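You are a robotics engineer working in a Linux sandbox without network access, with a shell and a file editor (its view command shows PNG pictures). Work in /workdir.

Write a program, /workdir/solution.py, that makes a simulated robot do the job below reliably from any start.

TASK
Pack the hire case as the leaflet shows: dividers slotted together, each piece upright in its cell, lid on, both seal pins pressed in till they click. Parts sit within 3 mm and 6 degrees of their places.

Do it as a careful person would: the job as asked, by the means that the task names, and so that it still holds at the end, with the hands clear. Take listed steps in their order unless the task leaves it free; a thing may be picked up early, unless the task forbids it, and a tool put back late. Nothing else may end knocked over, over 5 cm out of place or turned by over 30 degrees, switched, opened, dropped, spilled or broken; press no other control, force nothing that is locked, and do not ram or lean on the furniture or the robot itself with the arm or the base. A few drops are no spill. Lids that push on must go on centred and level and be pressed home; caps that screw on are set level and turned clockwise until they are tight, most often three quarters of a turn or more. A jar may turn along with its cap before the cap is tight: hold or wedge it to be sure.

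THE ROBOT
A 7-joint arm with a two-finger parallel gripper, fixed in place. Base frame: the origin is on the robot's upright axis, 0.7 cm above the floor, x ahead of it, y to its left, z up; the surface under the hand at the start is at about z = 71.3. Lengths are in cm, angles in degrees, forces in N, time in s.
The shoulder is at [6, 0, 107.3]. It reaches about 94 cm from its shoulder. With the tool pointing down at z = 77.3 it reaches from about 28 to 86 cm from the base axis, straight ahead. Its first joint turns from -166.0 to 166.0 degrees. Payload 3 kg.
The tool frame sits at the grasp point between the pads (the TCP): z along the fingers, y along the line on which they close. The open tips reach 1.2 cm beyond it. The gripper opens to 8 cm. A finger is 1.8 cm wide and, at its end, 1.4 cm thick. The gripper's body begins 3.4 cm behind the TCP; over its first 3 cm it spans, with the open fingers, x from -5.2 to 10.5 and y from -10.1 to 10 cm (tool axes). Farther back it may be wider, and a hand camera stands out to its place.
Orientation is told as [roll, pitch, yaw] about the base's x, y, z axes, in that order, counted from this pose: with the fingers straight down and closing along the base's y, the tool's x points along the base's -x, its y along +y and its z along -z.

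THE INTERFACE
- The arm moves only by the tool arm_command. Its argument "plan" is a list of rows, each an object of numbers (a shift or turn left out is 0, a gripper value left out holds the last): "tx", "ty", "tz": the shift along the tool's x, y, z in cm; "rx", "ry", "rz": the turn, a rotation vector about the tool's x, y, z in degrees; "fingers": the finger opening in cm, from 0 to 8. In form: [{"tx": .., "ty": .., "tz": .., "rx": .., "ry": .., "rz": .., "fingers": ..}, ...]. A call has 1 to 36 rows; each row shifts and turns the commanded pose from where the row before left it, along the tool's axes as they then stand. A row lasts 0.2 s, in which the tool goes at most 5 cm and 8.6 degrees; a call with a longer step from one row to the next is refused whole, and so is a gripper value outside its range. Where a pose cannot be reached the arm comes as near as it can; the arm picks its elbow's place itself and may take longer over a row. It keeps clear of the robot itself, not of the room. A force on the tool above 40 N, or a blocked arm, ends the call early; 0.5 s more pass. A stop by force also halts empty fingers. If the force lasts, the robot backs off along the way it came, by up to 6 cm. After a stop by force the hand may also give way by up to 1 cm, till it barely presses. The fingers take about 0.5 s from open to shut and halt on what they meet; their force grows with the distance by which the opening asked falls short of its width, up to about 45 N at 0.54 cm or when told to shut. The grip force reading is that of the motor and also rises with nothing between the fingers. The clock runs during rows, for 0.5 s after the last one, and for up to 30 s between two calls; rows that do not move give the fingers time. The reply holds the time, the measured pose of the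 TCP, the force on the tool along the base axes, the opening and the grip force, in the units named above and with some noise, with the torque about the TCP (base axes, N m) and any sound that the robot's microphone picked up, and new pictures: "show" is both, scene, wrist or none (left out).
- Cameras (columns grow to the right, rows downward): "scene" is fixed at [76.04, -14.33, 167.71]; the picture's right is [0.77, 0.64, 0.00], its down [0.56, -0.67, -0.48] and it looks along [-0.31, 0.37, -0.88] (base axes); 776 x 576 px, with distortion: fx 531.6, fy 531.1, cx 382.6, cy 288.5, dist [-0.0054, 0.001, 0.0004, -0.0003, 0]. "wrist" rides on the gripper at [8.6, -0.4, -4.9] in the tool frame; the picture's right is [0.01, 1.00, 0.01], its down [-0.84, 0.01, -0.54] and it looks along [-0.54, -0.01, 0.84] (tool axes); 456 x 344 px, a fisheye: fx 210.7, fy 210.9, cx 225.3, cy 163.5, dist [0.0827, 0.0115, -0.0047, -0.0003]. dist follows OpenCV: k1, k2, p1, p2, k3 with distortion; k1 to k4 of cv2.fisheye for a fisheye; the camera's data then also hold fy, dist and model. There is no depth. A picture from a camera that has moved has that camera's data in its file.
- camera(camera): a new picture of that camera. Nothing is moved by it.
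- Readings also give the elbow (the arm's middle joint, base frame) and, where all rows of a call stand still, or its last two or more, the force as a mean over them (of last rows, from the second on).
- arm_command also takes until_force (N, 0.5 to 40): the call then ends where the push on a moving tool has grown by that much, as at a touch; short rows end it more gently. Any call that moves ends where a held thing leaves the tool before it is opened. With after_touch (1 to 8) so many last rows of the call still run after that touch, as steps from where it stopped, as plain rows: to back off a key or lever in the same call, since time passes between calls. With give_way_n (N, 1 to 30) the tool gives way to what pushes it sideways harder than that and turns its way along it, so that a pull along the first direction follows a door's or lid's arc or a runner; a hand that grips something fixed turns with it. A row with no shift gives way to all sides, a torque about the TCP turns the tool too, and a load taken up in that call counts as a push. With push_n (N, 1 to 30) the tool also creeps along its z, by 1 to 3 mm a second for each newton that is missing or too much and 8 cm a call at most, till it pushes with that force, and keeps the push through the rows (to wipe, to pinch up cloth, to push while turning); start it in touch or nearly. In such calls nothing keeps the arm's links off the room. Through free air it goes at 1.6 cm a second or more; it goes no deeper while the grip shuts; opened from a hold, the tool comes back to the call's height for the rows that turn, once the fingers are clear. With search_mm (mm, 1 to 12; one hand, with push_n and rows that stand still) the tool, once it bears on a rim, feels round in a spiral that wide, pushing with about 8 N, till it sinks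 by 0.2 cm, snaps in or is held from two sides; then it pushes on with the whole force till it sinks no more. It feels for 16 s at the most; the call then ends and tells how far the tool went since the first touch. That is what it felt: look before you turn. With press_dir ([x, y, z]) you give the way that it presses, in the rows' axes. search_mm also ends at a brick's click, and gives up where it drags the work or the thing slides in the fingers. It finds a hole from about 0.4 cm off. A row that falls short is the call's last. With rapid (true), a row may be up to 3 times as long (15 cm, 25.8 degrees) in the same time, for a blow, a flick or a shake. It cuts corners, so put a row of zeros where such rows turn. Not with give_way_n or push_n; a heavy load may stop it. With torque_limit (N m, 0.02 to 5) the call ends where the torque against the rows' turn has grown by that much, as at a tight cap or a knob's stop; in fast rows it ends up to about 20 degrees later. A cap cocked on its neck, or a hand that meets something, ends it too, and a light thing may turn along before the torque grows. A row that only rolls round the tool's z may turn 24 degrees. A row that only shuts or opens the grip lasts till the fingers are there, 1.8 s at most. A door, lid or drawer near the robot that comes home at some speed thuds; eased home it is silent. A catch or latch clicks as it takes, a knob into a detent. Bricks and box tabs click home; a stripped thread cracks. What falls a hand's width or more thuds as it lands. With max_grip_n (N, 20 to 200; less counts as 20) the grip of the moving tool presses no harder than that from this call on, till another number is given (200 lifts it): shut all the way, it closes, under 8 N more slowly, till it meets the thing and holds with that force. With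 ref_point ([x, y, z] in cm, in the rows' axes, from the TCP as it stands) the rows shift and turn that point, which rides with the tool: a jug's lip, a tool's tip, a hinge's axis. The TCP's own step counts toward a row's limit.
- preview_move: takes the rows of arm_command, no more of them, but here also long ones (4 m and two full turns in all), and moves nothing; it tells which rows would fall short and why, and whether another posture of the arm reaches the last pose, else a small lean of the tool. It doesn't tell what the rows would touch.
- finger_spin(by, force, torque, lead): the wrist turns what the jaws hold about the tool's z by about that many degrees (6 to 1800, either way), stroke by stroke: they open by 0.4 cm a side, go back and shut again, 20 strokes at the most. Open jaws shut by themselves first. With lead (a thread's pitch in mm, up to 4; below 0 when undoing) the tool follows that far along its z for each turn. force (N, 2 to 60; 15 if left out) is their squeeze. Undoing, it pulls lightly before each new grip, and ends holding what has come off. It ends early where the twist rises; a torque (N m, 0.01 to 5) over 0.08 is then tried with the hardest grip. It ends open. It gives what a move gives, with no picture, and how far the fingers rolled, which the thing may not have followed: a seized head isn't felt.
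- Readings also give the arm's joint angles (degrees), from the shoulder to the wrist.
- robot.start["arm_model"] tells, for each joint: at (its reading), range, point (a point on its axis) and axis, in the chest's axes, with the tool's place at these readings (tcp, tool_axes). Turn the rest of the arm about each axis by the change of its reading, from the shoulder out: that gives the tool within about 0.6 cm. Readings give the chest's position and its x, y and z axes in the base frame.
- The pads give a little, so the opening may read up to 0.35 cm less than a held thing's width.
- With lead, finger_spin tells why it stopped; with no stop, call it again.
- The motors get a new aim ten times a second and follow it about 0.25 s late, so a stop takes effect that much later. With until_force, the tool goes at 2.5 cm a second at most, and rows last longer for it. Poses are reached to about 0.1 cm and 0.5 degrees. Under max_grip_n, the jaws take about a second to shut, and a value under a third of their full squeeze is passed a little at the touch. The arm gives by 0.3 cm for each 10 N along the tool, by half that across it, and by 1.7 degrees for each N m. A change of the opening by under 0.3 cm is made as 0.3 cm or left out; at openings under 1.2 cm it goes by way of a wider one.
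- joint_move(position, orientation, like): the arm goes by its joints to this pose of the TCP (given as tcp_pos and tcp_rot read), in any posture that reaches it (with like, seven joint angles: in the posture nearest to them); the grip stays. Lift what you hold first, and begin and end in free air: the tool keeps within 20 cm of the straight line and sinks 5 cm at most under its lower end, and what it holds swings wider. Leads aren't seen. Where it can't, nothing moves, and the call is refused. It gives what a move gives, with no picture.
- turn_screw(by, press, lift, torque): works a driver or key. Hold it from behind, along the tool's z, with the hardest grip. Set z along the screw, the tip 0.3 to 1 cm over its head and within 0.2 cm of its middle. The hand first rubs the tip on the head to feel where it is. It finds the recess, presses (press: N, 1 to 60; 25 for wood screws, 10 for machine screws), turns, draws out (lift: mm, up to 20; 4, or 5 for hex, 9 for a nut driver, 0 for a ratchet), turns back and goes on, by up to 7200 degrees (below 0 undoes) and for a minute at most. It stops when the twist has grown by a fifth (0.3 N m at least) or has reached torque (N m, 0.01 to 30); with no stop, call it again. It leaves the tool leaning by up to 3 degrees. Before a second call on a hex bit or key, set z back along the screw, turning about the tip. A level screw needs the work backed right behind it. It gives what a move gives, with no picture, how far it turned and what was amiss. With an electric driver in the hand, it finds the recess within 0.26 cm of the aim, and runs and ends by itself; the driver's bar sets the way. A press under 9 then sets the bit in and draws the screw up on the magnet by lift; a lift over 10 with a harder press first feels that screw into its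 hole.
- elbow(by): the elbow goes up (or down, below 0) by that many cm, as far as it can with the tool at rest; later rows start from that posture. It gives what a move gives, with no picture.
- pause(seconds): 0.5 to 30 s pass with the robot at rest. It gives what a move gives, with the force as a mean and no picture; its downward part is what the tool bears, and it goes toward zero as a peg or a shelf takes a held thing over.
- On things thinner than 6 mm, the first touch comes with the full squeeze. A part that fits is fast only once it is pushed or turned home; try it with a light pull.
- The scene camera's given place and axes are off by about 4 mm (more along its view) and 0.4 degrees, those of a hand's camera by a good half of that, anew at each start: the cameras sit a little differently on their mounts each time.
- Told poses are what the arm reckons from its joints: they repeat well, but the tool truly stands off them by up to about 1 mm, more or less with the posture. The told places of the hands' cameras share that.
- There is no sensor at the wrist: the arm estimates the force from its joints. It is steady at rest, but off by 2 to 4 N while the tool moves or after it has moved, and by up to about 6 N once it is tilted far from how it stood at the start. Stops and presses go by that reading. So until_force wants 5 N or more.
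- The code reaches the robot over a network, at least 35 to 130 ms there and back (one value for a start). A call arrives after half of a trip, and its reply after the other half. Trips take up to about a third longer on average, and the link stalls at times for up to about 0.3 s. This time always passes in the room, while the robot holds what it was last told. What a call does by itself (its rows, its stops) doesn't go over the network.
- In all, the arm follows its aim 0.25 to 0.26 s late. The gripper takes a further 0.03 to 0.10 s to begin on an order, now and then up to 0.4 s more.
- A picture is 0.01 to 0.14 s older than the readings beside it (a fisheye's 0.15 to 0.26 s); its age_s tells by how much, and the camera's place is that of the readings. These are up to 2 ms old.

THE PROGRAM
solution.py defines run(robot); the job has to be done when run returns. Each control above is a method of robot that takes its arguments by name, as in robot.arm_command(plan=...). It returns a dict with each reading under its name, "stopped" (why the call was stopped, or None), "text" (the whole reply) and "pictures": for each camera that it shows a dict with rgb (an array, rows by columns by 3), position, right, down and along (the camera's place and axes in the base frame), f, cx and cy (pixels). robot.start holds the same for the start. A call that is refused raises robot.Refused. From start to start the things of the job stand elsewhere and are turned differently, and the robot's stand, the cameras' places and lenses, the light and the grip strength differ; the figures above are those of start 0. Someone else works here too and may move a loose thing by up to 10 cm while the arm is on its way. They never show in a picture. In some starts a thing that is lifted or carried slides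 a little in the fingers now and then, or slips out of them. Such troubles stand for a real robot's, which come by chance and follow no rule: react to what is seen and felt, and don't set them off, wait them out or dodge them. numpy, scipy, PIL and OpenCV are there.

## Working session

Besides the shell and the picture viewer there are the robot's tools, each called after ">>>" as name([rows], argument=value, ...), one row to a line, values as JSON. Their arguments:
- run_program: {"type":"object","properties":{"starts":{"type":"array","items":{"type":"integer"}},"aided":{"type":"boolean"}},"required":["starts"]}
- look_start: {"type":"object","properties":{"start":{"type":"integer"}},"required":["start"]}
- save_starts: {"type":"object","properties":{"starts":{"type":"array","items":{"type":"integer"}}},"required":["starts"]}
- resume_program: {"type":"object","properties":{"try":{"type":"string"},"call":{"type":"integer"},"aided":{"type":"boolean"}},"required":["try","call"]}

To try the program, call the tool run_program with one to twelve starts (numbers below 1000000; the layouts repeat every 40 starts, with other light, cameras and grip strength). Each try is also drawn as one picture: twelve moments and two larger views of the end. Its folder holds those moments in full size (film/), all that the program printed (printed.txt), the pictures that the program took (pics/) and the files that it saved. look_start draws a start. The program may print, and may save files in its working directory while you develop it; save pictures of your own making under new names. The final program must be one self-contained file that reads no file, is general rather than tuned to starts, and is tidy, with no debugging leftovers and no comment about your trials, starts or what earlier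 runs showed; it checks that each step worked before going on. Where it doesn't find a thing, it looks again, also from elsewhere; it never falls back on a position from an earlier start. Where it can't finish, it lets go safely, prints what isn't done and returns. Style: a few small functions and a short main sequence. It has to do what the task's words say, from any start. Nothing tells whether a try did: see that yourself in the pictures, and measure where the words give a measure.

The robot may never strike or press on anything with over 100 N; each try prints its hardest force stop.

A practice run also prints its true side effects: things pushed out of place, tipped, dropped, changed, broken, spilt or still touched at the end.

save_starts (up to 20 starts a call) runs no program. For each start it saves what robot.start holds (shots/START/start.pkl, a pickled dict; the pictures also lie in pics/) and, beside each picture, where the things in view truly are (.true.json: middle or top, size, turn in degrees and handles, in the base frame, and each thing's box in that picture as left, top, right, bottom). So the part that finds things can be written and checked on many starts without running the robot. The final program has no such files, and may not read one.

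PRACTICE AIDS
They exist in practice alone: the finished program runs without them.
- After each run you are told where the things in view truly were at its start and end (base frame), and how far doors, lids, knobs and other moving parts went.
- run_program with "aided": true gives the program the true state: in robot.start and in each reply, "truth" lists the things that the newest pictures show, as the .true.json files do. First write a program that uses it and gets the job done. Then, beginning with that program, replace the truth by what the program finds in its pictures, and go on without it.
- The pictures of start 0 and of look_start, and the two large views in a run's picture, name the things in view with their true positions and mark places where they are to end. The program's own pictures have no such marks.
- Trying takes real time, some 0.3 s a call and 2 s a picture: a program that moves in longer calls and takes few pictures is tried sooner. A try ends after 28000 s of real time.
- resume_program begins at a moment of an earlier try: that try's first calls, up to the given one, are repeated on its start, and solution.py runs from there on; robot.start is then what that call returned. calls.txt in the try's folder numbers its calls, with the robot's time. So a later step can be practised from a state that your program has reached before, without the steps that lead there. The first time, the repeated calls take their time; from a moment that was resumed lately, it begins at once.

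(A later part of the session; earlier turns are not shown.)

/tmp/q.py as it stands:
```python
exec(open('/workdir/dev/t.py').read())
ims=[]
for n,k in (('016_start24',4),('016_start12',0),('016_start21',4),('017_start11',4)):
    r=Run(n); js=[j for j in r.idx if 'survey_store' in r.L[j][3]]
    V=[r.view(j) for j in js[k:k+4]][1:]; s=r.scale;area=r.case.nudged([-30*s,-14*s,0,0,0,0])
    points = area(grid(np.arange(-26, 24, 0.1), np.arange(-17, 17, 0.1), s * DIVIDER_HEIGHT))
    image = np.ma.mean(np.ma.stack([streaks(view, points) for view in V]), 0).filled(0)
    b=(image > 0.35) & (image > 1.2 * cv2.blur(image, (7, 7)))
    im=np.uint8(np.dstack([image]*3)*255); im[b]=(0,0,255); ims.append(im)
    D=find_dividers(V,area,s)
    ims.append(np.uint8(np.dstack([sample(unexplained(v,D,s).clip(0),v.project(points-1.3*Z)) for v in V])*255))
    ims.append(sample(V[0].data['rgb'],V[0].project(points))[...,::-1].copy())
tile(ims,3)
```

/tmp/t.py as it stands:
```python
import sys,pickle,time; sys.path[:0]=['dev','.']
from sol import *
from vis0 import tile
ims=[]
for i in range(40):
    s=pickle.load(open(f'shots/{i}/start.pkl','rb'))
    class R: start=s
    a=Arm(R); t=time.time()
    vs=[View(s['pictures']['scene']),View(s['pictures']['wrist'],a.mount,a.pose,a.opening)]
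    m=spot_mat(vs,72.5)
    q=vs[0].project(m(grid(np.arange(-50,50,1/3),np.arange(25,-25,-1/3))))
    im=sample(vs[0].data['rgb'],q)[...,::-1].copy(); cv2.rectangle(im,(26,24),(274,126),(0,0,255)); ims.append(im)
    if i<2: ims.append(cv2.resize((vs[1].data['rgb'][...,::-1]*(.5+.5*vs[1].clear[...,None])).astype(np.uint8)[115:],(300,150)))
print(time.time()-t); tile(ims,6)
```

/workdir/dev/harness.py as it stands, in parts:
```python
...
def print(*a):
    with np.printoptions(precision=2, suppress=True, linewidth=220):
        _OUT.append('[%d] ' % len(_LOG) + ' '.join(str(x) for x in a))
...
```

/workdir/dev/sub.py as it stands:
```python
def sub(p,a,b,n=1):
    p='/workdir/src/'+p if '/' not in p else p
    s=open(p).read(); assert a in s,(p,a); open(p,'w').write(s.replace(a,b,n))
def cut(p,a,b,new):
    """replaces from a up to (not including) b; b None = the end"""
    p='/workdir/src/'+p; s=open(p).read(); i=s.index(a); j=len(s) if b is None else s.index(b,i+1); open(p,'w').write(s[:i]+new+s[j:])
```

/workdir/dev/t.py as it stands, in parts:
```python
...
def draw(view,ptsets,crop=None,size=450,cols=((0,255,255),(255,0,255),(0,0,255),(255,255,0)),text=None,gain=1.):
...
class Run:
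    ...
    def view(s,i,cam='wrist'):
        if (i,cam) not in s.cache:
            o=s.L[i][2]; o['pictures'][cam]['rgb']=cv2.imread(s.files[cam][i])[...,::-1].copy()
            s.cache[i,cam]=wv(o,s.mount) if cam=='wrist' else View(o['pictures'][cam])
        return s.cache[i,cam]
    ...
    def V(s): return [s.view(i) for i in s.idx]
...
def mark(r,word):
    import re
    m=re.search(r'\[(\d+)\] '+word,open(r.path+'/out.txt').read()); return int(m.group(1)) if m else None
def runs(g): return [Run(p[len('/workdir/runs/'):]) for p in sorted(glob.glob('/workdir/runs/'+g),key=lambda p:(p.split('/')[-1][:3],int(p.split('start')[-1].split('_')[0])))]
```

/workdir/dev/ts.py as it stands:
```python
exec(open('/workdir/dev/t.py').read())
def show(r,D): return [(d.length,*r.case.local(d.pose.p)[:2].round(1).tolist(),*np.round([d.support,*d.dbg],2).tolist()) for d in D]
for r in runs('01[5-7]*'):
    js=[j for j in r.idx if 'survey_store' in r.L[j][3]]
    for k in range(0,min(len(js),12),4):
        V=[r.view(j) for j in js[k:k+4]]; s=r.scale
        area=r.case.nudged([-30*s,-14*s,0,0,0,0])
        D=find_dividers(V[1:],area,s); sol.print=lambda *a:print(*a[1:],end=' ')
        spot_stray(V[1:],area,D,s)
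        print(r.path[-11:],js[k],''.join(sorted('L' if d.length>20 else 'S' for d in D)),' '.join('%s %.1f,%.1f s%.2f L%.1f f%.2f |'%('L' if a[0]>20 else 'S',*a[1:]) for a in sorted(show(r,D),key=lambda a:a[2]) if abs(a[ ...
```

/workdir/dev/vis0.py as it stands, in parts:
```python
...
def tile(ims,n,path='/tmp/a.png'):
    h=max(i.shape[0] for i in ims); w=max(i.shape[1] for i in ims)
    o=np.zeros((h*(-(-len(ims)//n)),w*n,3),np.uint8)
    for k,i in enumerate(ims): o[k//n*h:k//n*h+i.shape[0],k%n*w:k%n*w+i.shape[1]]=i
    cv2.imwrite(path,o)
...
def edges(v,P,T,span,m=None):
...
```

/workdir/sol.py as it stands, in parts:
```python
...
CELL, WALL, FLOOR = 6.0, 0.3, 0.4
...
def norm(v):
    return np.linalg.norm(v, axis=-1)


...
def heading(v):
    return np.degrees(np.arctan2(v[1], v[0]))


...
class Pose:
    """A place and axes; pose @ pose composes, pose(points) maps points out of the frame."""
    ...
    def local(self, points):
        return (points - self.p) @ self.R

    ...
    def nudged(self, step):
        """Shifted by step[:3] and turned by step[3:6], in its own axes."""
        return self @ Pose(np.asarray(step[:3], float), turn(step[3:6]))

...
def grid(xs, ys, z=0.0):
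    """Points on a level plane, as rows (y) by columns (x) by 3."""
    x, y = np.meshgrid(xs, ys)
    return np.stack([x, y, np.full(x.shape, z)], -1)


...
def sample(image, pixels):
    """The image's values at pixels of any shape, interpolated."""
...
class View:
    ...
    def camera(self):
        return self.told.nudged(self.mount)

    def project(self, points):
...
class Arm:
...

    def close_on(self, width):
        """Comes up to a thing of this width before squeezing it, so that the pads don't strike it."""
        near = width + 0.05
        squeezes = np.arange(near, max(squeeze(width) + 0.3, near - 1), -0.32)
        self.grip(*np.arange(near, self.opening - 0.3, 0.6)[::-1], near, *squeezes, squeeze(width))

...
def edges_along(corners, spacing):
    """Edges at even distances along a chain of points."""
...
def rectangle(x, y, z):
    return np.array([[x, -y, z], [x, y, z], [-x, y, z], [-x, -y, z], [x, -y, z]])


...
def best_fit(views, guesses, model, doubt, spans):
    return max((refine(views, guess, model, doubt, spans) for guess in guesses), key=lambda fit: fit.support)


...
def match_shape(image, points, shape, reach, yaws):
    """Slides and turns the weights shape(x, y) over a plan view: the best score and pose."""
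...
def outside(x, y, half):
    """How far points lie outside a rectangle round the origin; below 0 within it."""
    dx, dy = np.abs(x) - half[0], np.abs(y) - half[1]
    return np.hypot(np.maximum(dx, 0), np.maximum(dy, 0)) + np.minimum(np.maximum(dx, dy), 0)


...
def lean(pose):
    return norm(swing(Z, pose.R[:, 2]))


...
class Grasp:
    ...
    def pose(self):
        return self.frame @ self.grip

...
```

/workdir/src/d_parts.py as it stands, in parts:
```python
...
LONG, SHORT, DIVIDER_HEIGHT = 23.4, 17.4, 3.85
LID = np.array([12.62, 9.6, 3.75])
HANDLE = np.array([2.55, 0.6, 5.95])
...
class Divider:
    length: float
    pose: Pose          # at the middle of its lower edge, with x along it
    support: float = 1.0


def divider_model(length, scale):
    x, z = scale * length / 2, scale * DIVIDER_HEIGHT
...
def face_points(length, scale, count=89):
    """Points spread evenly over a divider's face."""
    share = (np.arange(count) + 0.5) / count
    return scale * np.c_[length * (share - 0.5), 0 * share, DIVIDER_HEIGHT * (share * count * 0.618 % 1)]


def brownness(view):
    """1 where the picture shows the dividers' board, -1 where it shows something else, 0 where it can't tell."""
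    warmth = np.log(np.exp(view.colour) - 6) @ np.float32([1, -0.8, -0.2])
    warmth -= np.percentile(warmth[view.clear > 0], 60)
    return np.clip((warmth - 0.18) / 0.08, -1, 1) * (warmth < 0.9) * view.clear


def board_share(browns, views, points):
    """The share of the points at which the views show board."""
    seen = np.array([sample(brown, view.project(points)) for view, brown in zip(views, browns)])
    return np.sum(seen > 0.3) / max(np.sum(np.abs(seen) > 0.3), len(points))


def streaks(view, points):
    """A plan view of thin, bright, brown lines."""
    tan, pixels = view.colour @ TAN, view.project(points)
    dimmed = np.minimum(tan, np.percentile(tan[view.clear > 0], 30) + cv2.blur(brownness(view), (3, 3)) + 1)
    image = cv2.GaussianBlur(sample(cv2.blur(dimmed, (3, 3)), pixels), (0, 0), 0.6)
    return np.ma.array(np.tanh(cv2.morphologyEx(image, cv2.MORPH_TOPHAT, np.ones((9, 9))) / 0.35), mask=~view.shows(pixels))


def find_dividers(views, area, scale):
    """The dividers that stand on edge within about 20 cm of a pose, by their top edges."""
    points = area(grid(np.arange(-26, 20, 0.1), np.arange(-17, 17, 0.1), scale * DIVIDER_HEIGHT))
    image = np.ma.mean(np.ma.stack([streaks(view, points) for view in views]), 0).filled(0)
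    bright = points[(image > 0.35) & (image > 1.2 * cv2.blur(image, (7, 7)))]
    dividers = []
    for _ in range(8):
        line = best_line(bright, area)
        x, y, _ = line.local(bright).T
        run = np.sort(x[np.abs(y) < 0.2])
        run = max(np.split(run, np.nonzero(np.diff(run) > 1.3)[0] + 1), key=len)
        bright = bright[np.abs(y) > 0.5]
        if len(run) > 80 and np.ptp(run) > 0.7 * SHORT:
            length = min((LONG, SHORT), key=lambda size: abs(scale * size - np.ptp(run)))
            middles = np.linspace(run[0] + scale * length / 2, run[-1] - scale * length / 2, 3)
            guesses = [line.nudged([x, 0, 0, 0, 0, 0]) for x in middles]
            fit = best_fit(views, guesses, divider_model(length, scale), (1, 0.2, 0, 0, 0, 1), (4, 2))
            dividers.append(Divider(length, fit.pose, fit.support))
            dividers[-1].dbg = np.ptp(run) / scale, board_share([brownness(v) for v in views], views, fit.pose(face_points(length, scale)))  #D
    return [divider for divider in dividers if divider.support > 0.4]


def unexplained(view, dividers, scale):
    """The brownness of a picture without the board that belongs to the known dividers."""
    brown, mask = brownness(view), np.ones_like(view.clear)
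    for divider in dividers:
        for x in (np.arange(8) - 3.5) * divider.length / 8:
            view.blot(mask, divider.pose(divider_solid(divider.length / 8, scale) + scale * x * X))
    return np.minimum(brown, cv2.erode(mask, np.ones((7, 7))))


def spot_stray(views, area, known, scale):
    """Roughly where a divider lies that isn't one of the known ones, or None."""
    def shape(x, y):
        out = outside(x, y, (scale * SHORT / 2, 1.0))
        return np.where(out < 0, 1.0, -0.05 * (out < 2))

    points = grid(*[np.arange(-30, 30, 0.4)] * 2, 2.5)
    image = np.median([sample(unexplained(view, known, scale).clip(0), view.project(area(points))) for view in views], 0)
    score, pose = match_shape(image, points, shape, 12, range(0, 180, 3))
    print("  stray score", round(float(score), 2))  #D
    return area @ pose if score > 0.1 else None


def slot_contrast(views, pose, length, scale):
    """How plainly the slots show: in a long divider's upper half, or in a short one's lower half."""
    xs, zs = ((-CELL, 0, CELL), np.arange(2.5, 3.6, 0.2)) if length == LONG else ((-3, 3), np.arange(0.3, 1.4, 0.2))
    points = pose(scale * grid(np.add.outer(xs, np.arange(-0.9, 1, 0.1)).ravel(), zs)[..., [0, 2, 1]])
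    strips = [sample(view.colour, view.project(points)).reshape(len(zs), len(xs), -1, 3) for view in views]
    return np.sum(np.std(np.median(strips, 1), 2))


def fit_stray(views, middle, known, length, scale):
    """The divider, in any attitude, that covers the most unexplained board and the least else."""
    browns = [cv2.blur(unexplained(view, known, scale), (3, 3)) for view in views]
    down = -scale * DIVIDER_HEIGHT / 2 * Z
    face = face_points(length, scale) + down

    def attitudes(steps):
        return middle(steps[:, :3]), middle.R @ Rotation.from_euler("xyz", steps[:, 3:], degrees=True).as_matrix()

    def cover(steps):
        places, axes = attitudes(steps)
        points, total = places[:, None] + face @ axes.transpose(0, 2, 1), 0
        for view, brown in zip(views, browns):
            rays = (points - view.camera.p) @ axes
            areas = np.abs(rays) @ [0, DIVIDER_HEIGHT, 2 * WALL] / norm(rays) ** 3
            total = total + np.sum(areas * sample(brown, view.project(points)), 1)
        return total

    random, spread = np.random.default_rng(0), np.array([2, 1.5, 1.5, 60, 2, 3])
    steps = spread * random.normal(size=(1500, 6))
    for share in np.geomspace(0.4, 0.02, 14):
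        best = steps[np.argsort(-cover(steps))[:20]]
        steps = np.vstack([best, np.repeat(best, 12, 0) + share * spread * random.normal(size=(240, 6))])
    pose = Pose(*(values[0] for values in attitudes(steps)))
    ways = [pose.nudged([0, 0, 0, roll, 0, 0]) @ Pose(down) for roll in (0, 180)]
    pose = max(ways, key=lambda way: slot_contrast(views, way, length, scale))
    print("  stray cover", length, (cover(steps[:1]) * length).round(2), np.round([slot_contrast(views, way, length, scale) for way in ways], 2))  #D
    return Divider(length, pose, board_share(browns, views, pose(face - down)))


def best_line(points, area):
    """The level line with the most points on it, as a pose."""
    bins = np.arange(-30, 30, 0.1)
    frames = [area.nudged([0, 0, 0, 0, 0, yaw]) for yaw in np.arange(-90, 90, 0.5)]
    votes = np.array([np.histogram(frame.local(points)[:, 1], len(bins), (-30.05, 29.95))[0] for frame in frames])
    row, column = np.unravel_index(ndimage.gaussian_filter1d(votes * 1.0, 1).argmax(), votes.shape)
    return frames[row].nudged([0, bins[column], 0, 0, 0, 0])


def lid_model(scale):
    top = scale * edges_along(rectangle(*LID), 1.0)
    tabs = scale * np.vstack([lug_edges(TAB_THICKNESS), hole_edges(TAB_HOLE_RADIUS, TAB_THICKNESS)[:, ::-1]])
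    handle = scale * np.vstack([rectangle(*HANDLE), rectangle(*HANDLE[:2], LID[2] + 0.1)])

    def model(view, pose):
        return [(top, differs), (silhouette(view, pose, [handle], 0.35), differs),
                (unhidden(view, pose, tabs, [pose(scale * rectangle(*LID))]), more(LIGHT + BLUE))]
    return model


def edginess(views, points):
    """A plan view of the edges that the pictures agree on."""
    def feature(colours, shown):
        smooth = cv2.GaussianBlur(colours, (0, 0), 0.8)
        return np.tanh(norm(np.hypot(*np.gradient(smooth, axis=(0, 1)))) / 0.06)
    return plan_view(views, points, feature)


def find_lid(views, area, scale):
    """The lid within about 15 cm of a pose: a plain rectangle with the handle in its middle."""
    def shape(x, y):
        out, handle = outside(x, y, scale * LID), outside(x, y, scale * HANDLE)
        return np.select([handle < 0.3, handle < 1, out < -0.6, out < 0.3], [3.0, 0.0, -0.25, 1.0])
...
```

View /tmp/a.png

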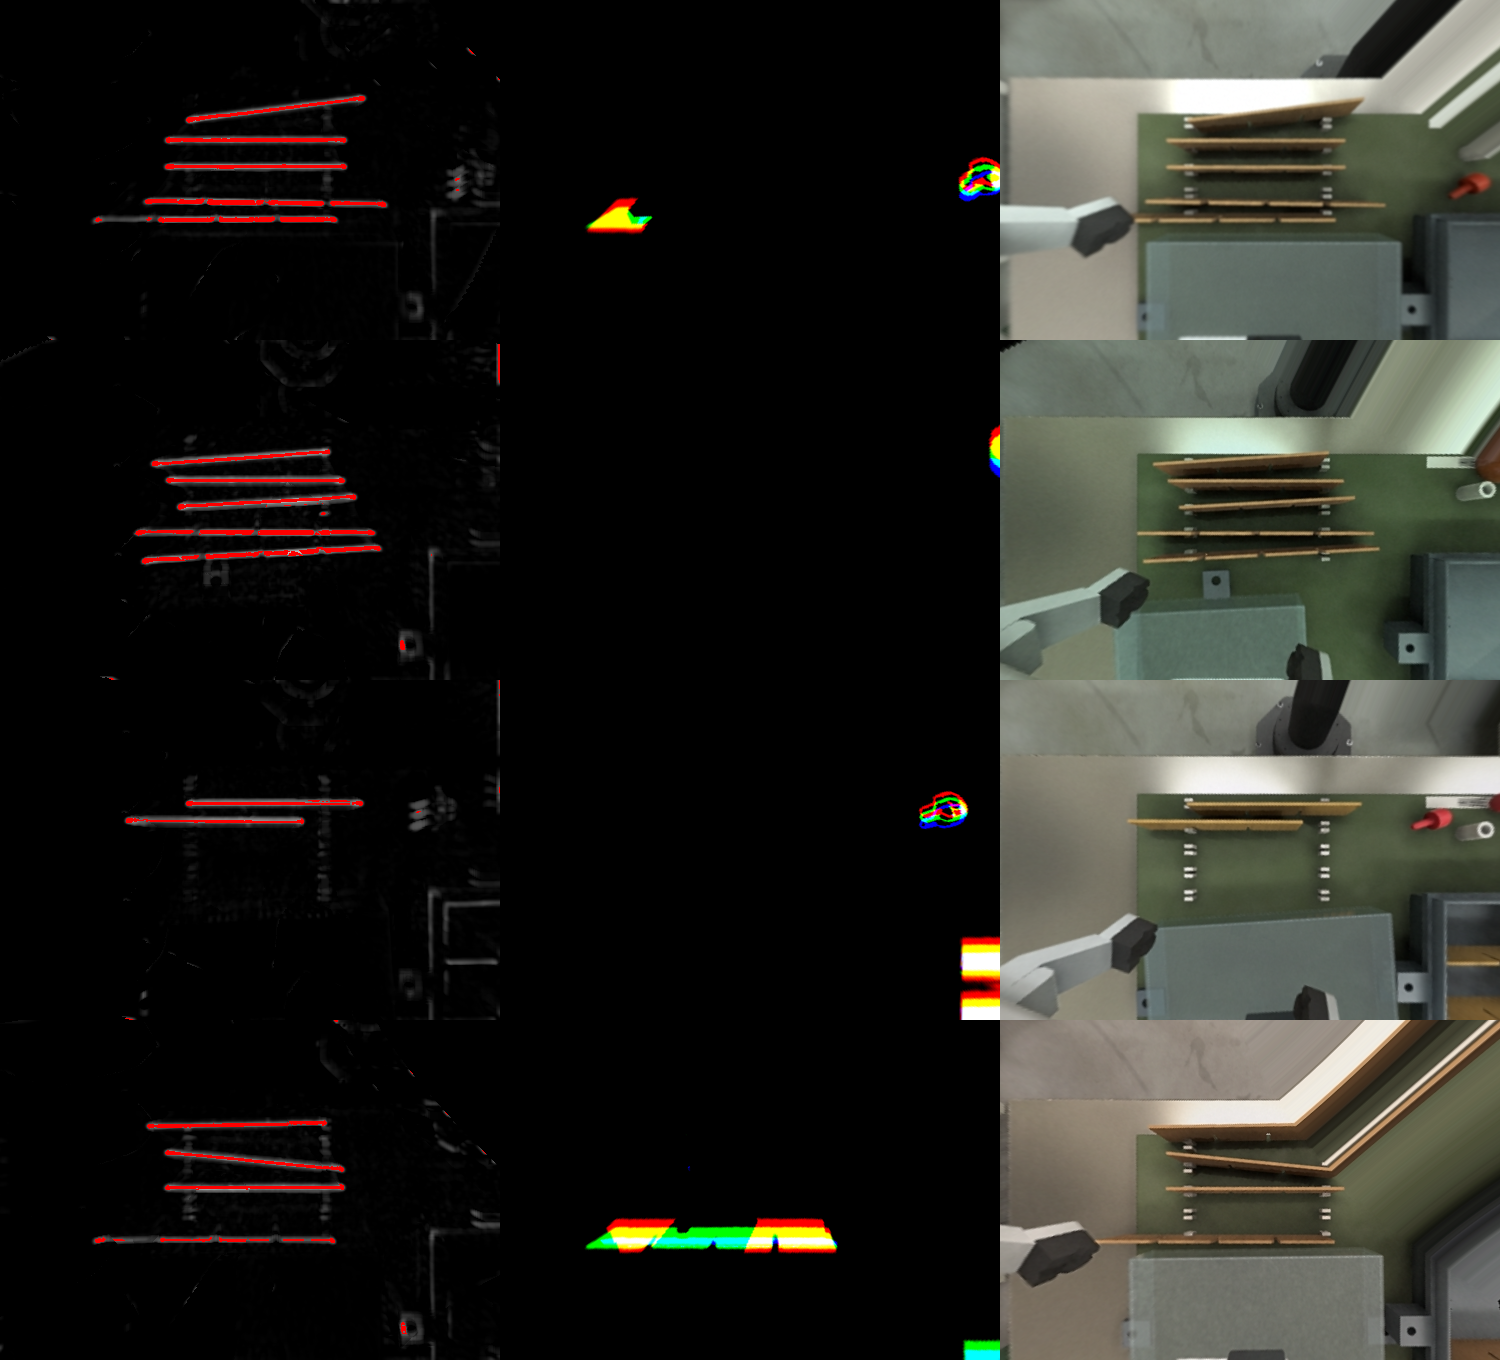

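```bash
cd /workdir && cat > /tmp/e.py <<'E'
exec(open('/workdir/dev/sub.py').read())
sub('d_parts.py',"(image > 0.35) & (image > 1.2 *","(image > 0.15) & (image > 1.2 *")
sub('d_parts.py',"points = grid(*[np.arange(-30, 30, 0.4)] * 2, 2.5)","points = grid(np.arange(-30, 15, 0.4), np.arange(-14, 30, 0.4), 2.5)")
E
python3 /tmp/e.py; dev/mk.sh dev/harness.py
python3 dev/ts.py | grep -v "^0.0[0-9]* .* LLSSS $"
cat > dev/ts2.py <<'E'
exec(open('/workdir/dev/t.py').read())
sol.print=lambda *a:print('   ',*a)
def across(a,b): return abs(a.local(b.p)[1])
ims=[]
for r in runs('017*')+runs('016_start3')+runs('016_start8')+runs('016_start37'):
    s=r.scale; area=r.case.nudged([-30*s,-14*s,0,0,0,0])
    sv=[j for j in r.idx if 'survey_store' in r.L[j][3]]
    if '017' in r.path:
        i=mark(r,'DROP')
        if not i: continue
        js=[j for j in r.idx if j>=i][:7]; V=[r.view(j) for j in js]; S=[V[1],V[3],V[4]]; C=[V[0]]+S+V[5:]
    else:
        i=sv[4]; C=[r.view(j) for j in sv[4:8]]; S=C[1:]
    mem=find_dividers([r.view(j) for j in sv[1:4]],area,s)
    for l in r.L[:i]:
        if 'close_on' in l[3] and mem: mem.remove(min(mem,key=lambda d:abs(d.pose.local(np.array(l[2]['tcp_pos']))[1])))
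    B=[brownness(v) for v in S]
    print(r.path[-11:],'mem',[round(board_share(B,S,d.pose(face_points(d.length,s))),2).item() for d in mem])
    kept=[d for d in mem if board_share(B,S,d.pose(face_points(d.length,s)))>.88]
    fresh=find_dividers(S,area,s)
    print('    new',[(d.length,r.case.local(d.pose.p)[:2].round(1),round(d.support,2).item(),np.round(d.dbg,2)) for d in fresh if all(across(k.pose,d.pose)>.2 or k.length!=d.length for k in kept)])
    spot=spot_stray(S,area,fresh+kept,s)
    if spot:
        known=kept+[d for d in fresh if across(spot,d.pose)>2.5 and all(across(k.pose,d.pose)>.8 for k in kept)]
        t=time.time(); fits=[fit_stray(C,spot,known,L,s) for L in (LONG,SHORT)]
        for f in fits: print('    fit',f.length,r.case.local(f.pose.p).round(1),'lean',round(lean(f.pose)),'sup %.2f'%f.support,'%.1fs'%(time.time()-t))
        f=fits[0] if fits[0].support>fits[1].support-.1 else fits[1]
        o=f.pose(edges_along(s*rectangle(f.length/2,DIVIDER_HEIGHT/2,0)[:,[0,2,1]]+s*DIVIDER_HEIGHT/2*Z,.3)[:,0])
        ims.append(draw(C[-2],[o,f.pose(edges_along([[-8,0,0],[8,0,0]],.1)[:,0])],crop=True,size=380,text=r.k,gain=1.2))
tile(ims,4)
E
python3 dev/ts2.py
```

```text
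0.0 /015_start4 16 LLSSS S -29.6,-19.1 s0.78 L17.4 f0.94 |
0.1 015_start22 16 LLSSS 
0.0 /016_start3 118 S S -31.8,-14.8 s0.53 L18.1 f0.88 |
0.0 /016_start3 128 S S -31.8,-14.8 s0.53 L18.1 f0.89 |
0.0 /016_start8 75 LSSS L -29.4,-11.2 s0.53 L24.5 f0.95 |
0.0 /016_start8 82 LSSS L -29.4,-11.3 s0.51 L24.4 f0.95 |
0.0 016_start21 90 SS 
0.11 016_start22 16 LLSSS 
0.1 016_start27 16 LLSSS 
0.1 016_start27 27 LLSSS 
0.84 016_start37 55 SSS 
0.84 016_start37 62 SSS 
0.1 /017_start7 16 LLSSS 
0.0 017_start11 46 LSSS 
0.14 017_start11 57 SSSS S -34.0,-9.2 s0.79 L20.3 f0.82 |
/017_start1 mem [0.98, 1.0]
    new []
      stray score 0.74
      stray cover 23.4 [15.85] [2.05 3.65]
      stray cover 17.4 [25.13] [0.34 7.29]
    fit 23.4 [-26.6 -17.    3.6] lean 148 sup 0.73 0.4s
    fit 17.4 [-28.7 -19.1   0.9] lean 37 sup 0.98 0.4s
/017_start2 mem [1.0, 1.0]
    new []
      stray score 0.64
      stray cover 23.4 [20.22] [1.17 1.12]
      stray cover 17.4 [26.99] [0.69 1.81]
    fit 23.4 [-30.1 -14.4   1.3] lean 1 sup 0.79 0.4s
    fit 17.4 [-29.9 -14.4   1.4] lean 1 sup 1.00 0.4s
/017_start7 mem [0.99, 1.0, 0.98, 0.96]
    new [(17.4, array([-32. ,  -9.3]), 0.9, array([16.96,  0.98]))]
      stray score 0.71
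      stray cover 23.4 [44.34] [13.35  1.33]
      stray cover 17.4 [33.69] [1.17 9.02]
    fit 23.4 [-30.5 -12.8   0.8] lean 47 sup 1.00 0.4s
    fit 17.4 [-28.4  -9.7   3.7] lean 132 sup 1.00 0.4s
/017_start9 mem [0.98, 0.99, 0.98, 0.95]
    new []
      stray score 0.79
      stray cover 23.4 [53.52] [6.5  1.89]
      stray cover 17.4 [42.12] [1.74 4.3 ]
    fit 23.4 [-30.2  -9.1   0.9] lean 37 sup 0.98 0.4s
    fit 17.4 [-27.5  -6.9   4.2] lean 143 sup 0.98 0.4s
017_start13 mem [1.0, 0.99, 1.0]
    new []
      stray score 0.84
      stray cover 23.4 [70.22] [10.07  0.8 ]
      stray cover 17.4 [53.28] [1.61 0.7 ]
    fit 23.4 [-29.7 -11.7   1.4] lean 84 sup 1.00 0.4s
    fit 17.4 [-28.5 -11.7   1.5] lean 81 sup 1.00 0.4s
017_start15 mem [0.97, 0.98, 0.99]
    new [(23.4, array([-31.7,  -9.3]), 0.49, array([24.38,  0.93]))]
      stray score 0.0
017_start16 mem [1.0, 0.99, 0.99, 0.99]
    new []
      stray score 0.86
      stray cover 23.4 [54.26] [2.76 7.55]
      stray cover 17.4 [43.82] [1.48 1.98]
    fit 23.4 [-28.6 -10.8   3.3] lean 111 sup 0.96 0.4s
    fit 17.4 [-29.1 -10.9   3.7] lean 112 sup 0.98 0.4s
017_start17 mem [1.0]
    new []
      stray score 0.73
      stray cover 23.4 [19.67] [2.87 2.98]
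      stray cover 17.4 [29.47] [0.43 7.59]
    fit 23.4 [-32.9 -17.5   1.4] lean 140 sup 0.78 0.4s
    fit 17.4 [-31.  -17.6   1. ] lean 37 sup 0.98 0.4s
017_start18 mem [0.98]
    new []
      stray score 0.74
      stray cover 23.4 [35.49] [0.47 1.7 ]
      stray cover 17.4 [51.65] [0.24 9.22]
    fit 23.4 [-31.4 -20.3   0.9] lean 93 sup 0.75 0.4s
    fit 17.4 [-29.5 -16.6   1.4] lean 91 sup 0.99 0.4s
017_start20 mem [1.0]
    new []
      stray score 0.77
      stray cover 23.4 [17.75] [2.3  7.41]
      stray cover 17.4 [27.91] [6.08 0.43]
    fit 23.4 [-27.3 -17.2   3.7] lean 148 sup 0.75 0.3s
    fit 17.4 [-29.8 -19.3   0.9] lean 37 sup 0.98 0.3s
017_start25 mem [0.98, 0.98, 0.98]
    new []
      stray score 0.86
      stray cover 23.4 [55.93] [1.91 6.53]
      stray cover 17.4 [42.99] [1.36 1.4 ]
    fit 23.4 [-30.9 -10.8   2.8] lean 129 sup 1.00 0.4s
    fit 17.4 [-30.  -14.2   4.4] lean 119 sup 0.96 0.4s
/016_start3 mem []
    new [(17.4, array([-31.8, -14.8]), 0.53, array([18.11,  0.88]))]
      stray score 0.0
/016_start8 mem [0.98, 1.0, 0.99]
    new [(23.4, array([-29.4, -11.2]), 0.53, array([24.46,  0.95]))]
      stray score 0.0
016_start37 mem [0.98, 0.98, 0.99]
    new []
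      stray score 0.84
      stray cover 23.4 [40.47] [10.99  1.21]
      stray cover 17.4 [31.46] [0.29 1.71]
    fit 23.4 [-27.9 -11.4   1.3] lean 88 sup 1.00 0.2s
    fit 17.4 [-27.7  -7.7   1.5] lean 91 sup 1.00 0.2s
```

View /tmp/a.png

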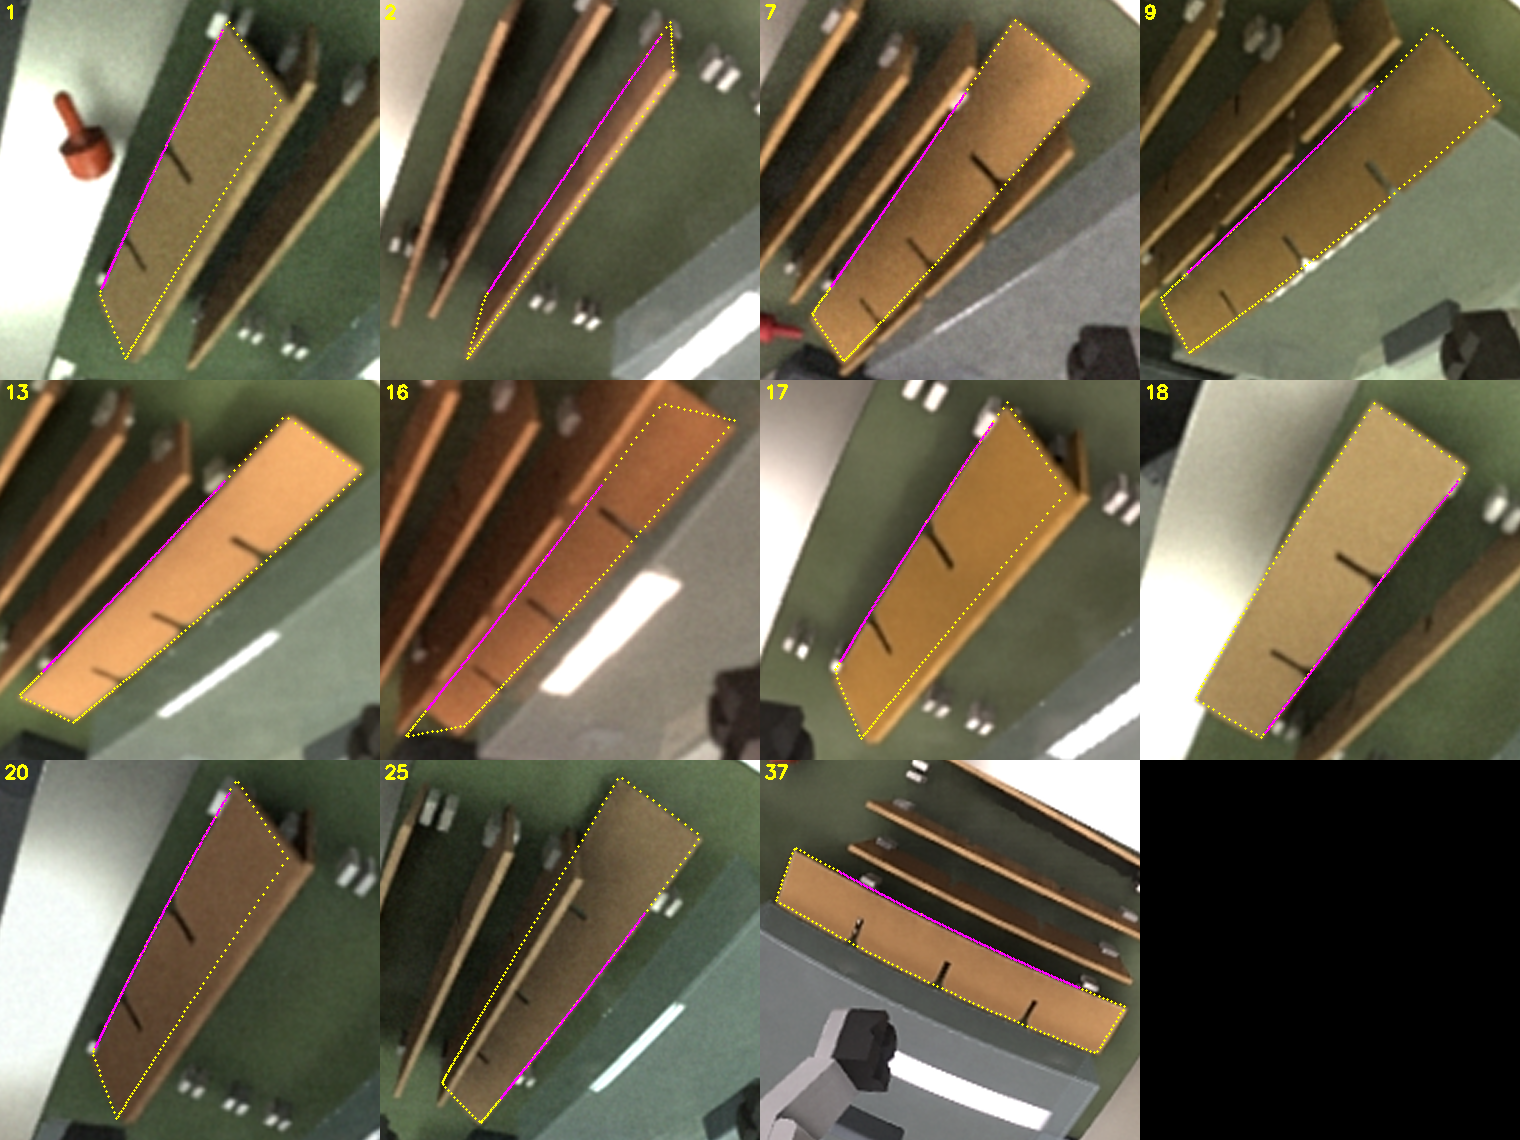

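```bash
cd /workdir && cat > /tmp/e.py <<'E'
exec(open('/workdir/dev/sub.py').read())
# ---- perception
sub('d_parts.py','''LID = np.array''','''CLIP_X, CLIP_HEIGHT = 7.0, 1.3
LID = np.array''')
sub('d_parts.py','''    support: float = 1.0


def divider_model''','''    fallen: bool = False


def divider_model''')
cut('d_parts.py','def board_share','def streaks','''def board_share(views, divider, scale):
    """The share of a divider's face at which the views show board."""
    points = divider.pose(face_points(divider.length, scale))
    seen = np.array([sample(brownness(view), view.project(points)) for view in views])
    return np.sum(seen > 0.3) / max(np.sum(np.abs(seen) > 0.3), len(points))


''')
cut('d_parts.py','def best_line','def lid_model','')
cut('d_parts.py','def find_dividers','def unexplained','''def best_line(points, area):
    """The level line with the most points on it, as a pose."""
    bins = np.arange(-30, 30, 0.1)
    frames = [area.nudged([0, 0, 0, 0, 0, yaw]) for yaw in np.arange(-90, 90, 0.5)]
    votes = np.array([np.histogram(frame.local(points)[:, 1], len(bins), (-30.05, 29.95))[0] for frame in frames])
    row, column = np.unravel_index(ndimage.gaussian_filter1d(votes * 1.0, 1).argmax(), votes.shape)
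    return frames[row].nudged([0, bins[column], 0, 0, 0, 0])


def find_dividers(views, area, scale):
    """The upright dividers within about 20 cm of a pose, by their top edges. Their ends may rest on top of the clips."""
    points = area(grid(np.arange(-26, 20, 0.1), np.arange(-17, 17, 0.1), scale * DIVIDER_HEIGHT))
    image = np.ma.stack([streaks(view, points) for view in views]).mean(0).filled(0)
    bright = points[(image > 0.15) & (image > 1.2 * cv2.blur(image, (7, 7)))]
    seats = [((a + b) / 2, heading([2 * CLIP_X, a - b])) for a, b in product((0, CLIP_HEIGHT), repeat=2)]
    for _ in range(8):
        line = best_line(bright, area)
        x, y, _ = line.local(bright).T
        run = np.sort(x[np.abs(y) < 0.2])
        run = max(np.split(run, np.nonzero(np.diff(run) > 1.3)[0] + 1), key=len)
        bright = bright[np.abs(y) > 0.7]
        if len(run) > 80 and np.ptp(run) > 0.85 * SHORT:
            length = min((LONG, SHORT), key=lambda size: abs(scale * size - np.ptp(run)))
            middles = np.linspace(run[0] + scale * length / 2, run[-1] - scale * length / 2, 3)[[1, 0, 2]]
            guesses = [line.nudged([x, 0, z, 0, tilt, 0]) for z, tilt in seats for x in middles]
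            fit = best_fit(views, guesses, divider_model(length, scale), (1, 0.3, 0, 0, 0, 1), (5, 3, 2))
            print("   line", length, area.local(fit.pose.p), round(lean(fit.pose)), round(fit.support, 2), round(board_share(views, Divider(length, fit.pose), scale), 2)) if fit.support < 0.75 or abs(area.local(fit.pose.p)[2]) > 0.1 else 0  #D
            if fit.support > 0.6 and board_share(views, Divider(length, fit.pose), scale) > 0.85:
                yield Divider(length, fit.pose)


''')
cut('d_parts.py','def spot_stray','def slot_contrast','''def spot_fallen(views, area, known, scale):
    """Roughly where a divider lies that isn't one of the known ones, or None."""
    def shape(x, y):
        out = outside(x, y, (scale * SHORT / 2, 1.0))
        return np.where(out < 0, 1.0, -0.05 * (out < 2))

    points = grid(np.arange(-30, 15, 0.4), np.arange(-14, 36, 0.4), 3.0)
    image = np.median([sample(unexplained(view, known, scale).clip(0), view.project(area(points))) for view in views], 0)
    score, pose = match_shape(image, points, shape, 12, range(0, 180, 3))
    if score > 0.15: print("  stray score", round(float(score), 2))  #D
    return area @ pose if score > 0.25 else None


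''')
cut('d_parts.py','def fit_stray','def lid_model','''def fit_fallen(views, middle, known, scale):
    """The divider, in any attitude, that covers the most unexplained board and the least else, and lies low."""
    browns = [cv2.blur(unexplained(view, known, scale), (3, 3)) for view in views]
    down = -scale * DIVIDER_HEIGHT / 2 * Z

    def attitudes(steps):
        return middle(steps[..., :3]), middle.R @ Rotation.from_euler("xyz", steps[..., 3:], degrees=True).as_matrix()

    def cover(steps, length):
        places, axes = attitudes(steps)
        points, total = places[:, None] + (face_points(length, scale) + down) @ axes.transpose(0, 2, 1), 0
        for view, brown in zip(views, browns):
            rays = (points - view.camera.p) @ axes
            areas = length * np.abs(rays) @ [0, DIVIDER_HEIGHT, WALL / 2] / norm(rays) ** 3
            total = total + np.sum(areas * sample(brown, view.project(points)), 1)
        return total * (1 - 0.03 * steps[:, 2])

    def search(length):
        random, spread = np.random.default_rng(0), np.array([2, 1.5, 1.5, 60, 2, 3])
        steps = spread * random.normal(size=(3000, 6))
        for share in np.geomspace(0.4, 0.02, 20):
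            best = steps[np.argsort(-cover(steps, length))[:20]]
            steps = np.vstack([best, np.repeat(best, 12, 0) + share * spread * random.normal(size=(240, 6))])
        return cover(best, length)[0], length, Pose(*attitudes(best[0]))

    _, length, pose = max(map(search, (LONG, SHORT)))
    ways = [pose.nudged([0, 0, 0, roll, 0, 0]) @ Pose(down) for roll in (0, 180)]
    return Divider(length, max(ways, key=lambda way: slot_contrast(views, way, length, scale)), fallen=True)


''')
E
python3 /tmp/e.py; dev/mk.sh dev/harness.py
cat > dev/ts2.py <<'E'
exec(open('/workdir/dev/t.py').read())
sol.print=lambda *a:print('   ',*a)
def across(a,b): return abs(a.local(b.p)[1])
ims=[]
for r in runs('017*')+runs('016_start3')+runs('016_start8')+runs('016_start37'):
    s=r.scale; area=r.case.nudged([-30*s,-14*s,0,0,0,0])
    sv=[j for j in r.idx if 'survey_store' in r.L[j][3]]
    if '017' in r.path:
        i=mark(r,'DROP')
        if not i: continue
        js=[j for j in r.idx if j>=i][:7]; V=[r.view(j) for j in js]; S=[V[1],V[3],V[4]]; C=[V[0]]+S+V[5:]
    else:
        i=sv[4]; C=[r.view(j) for j in sv[4:8]]; S=C[1:]
    print(r.path[-11:])
    mem=list(find_dividers([r.view(j) for j in sv[1:4]],area,s))
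    for l in r.L[:i]:
        if 'close_on' in l[3] and mem: mem.remove(min(mem,key=lambda d:abs(d.pose.local(np.array(l[2]['tcp_pos']))[1])))
    kept=[d for d in mem if board_share(S,d,s)>.88]
    fresh=list(find_dividers(S,area,s))
    spot=spot_fallen(S,area,fresh+kept,s)
    if spot:
        known=kept+[d for d in fresh if across(spot,d.pose)>2.5 and all(across(k.pose,d.pose)>.8 for k in kept)]
        f=fit_fallen(C,spot,known,s)
        print('    fit',f.length,r.case.local(f.pose.p).round(1),'lean',round(lean(f.pose)),'pitch %.1f'%np.degrees(f.pose.R[2,0]),'sup %.2f'%board_share(C,f,s))
E
python3 dev/ts2.py
```

```text
/017_start1
      stray score 0.72
    fit 17.4 [-28.5 -19.1   1. ] lean 45 pitch -0.0 sup 0.99
/017_start2
       line 17.4 [-0.12  -0.641  1.3  ] 0 0.99 0.99
/017_start7
      stray score 0.68
    fit 23.4 [-30.6 -12.8   0.8] lean 55 pitch 2.7 sup 1.00
/017_start9
       line 17.4 [-1.791 -6.329  0.   ] 0 0.74 0.94
      stray score 0.79
    fit 23.4 [-30.3  -9.2   1. ] lean 40 pitch 0.4 sup 0.98
017_start13
       line 17.4 [-0.465 -5.428  0.   ] 0 0.7 1.0
       line 17.4 [-0.483 -5.439  0.   ] 0 0.7 1.0
      stray score 0.84
    fit 23.4 [-29.7 -11.7   1.3] lean 81 pitch -0.4 sup 1.00
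017_start15
       line 23.4 [-0.59   4.938  0.679] 5 0.86 0.99
017_start16
      stray score 0.86
    fit 23.4 [-28.5 -10.9   1. ] lean 70 pitch -0.7 sup 1.00
017_start17
      stray score 0.65
    fit 17.4 [-30.9 -17.7   0.9] lean 40 pitch 0.3 sup 0.98
017_start18
      stray score 0.73
    fit 17.4 [-29.6 -16.6   1.2] lean 89 pitch -0.4 sup 1.00
017_start20
      stray score 0.76
    fit 17.4 [-29.7 -19.4   0.9] lean 39 pitch 0.7 sup 0.99
017_start25
      stray score 0.83
    fit 23.4 [-30.8 -10.8   2.7] lean 128 pitch -0.3 sup 1.00
/016_start3
       line 17.4 [-0.421 -0.489  0.695] 5 0.97 0.95
/016_start8
       line 23.4 [-0.35   2.188  0.641] 5 0.86 1.0
016_start37
      stray score 0.84
    fit 23.4 [-27.8 -11.3   1.1] lean 85 pitch -0.9 sup 1.00
```

```bash
cd /workdir && sed -e "s/for r in runs('017\*').*/for r in runs('017_start25'):/" dev/ts2.py > /tmp/q.py; cat >> /tmp/q.py <<'E'
o=f.pose(edges_along(s*rectangle(f.length/2,DIVIDER_HEIGHT/2,0)[:,[0,2,1]]+s*DIVIDER_HEIGHT/2*Z,.4)[:,0])
tile([draw(v,[o],crop=True,size=420,gain=1.3) for v in (V[0],V[2],V[6])],3)
E
python3 /tmp/q.py
```

```text
017_start25
      stray score 0.83
    fit 23.4 [-30.8 -10.8   2.7] lean 128 pitch -0.3 sup 1.00
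```

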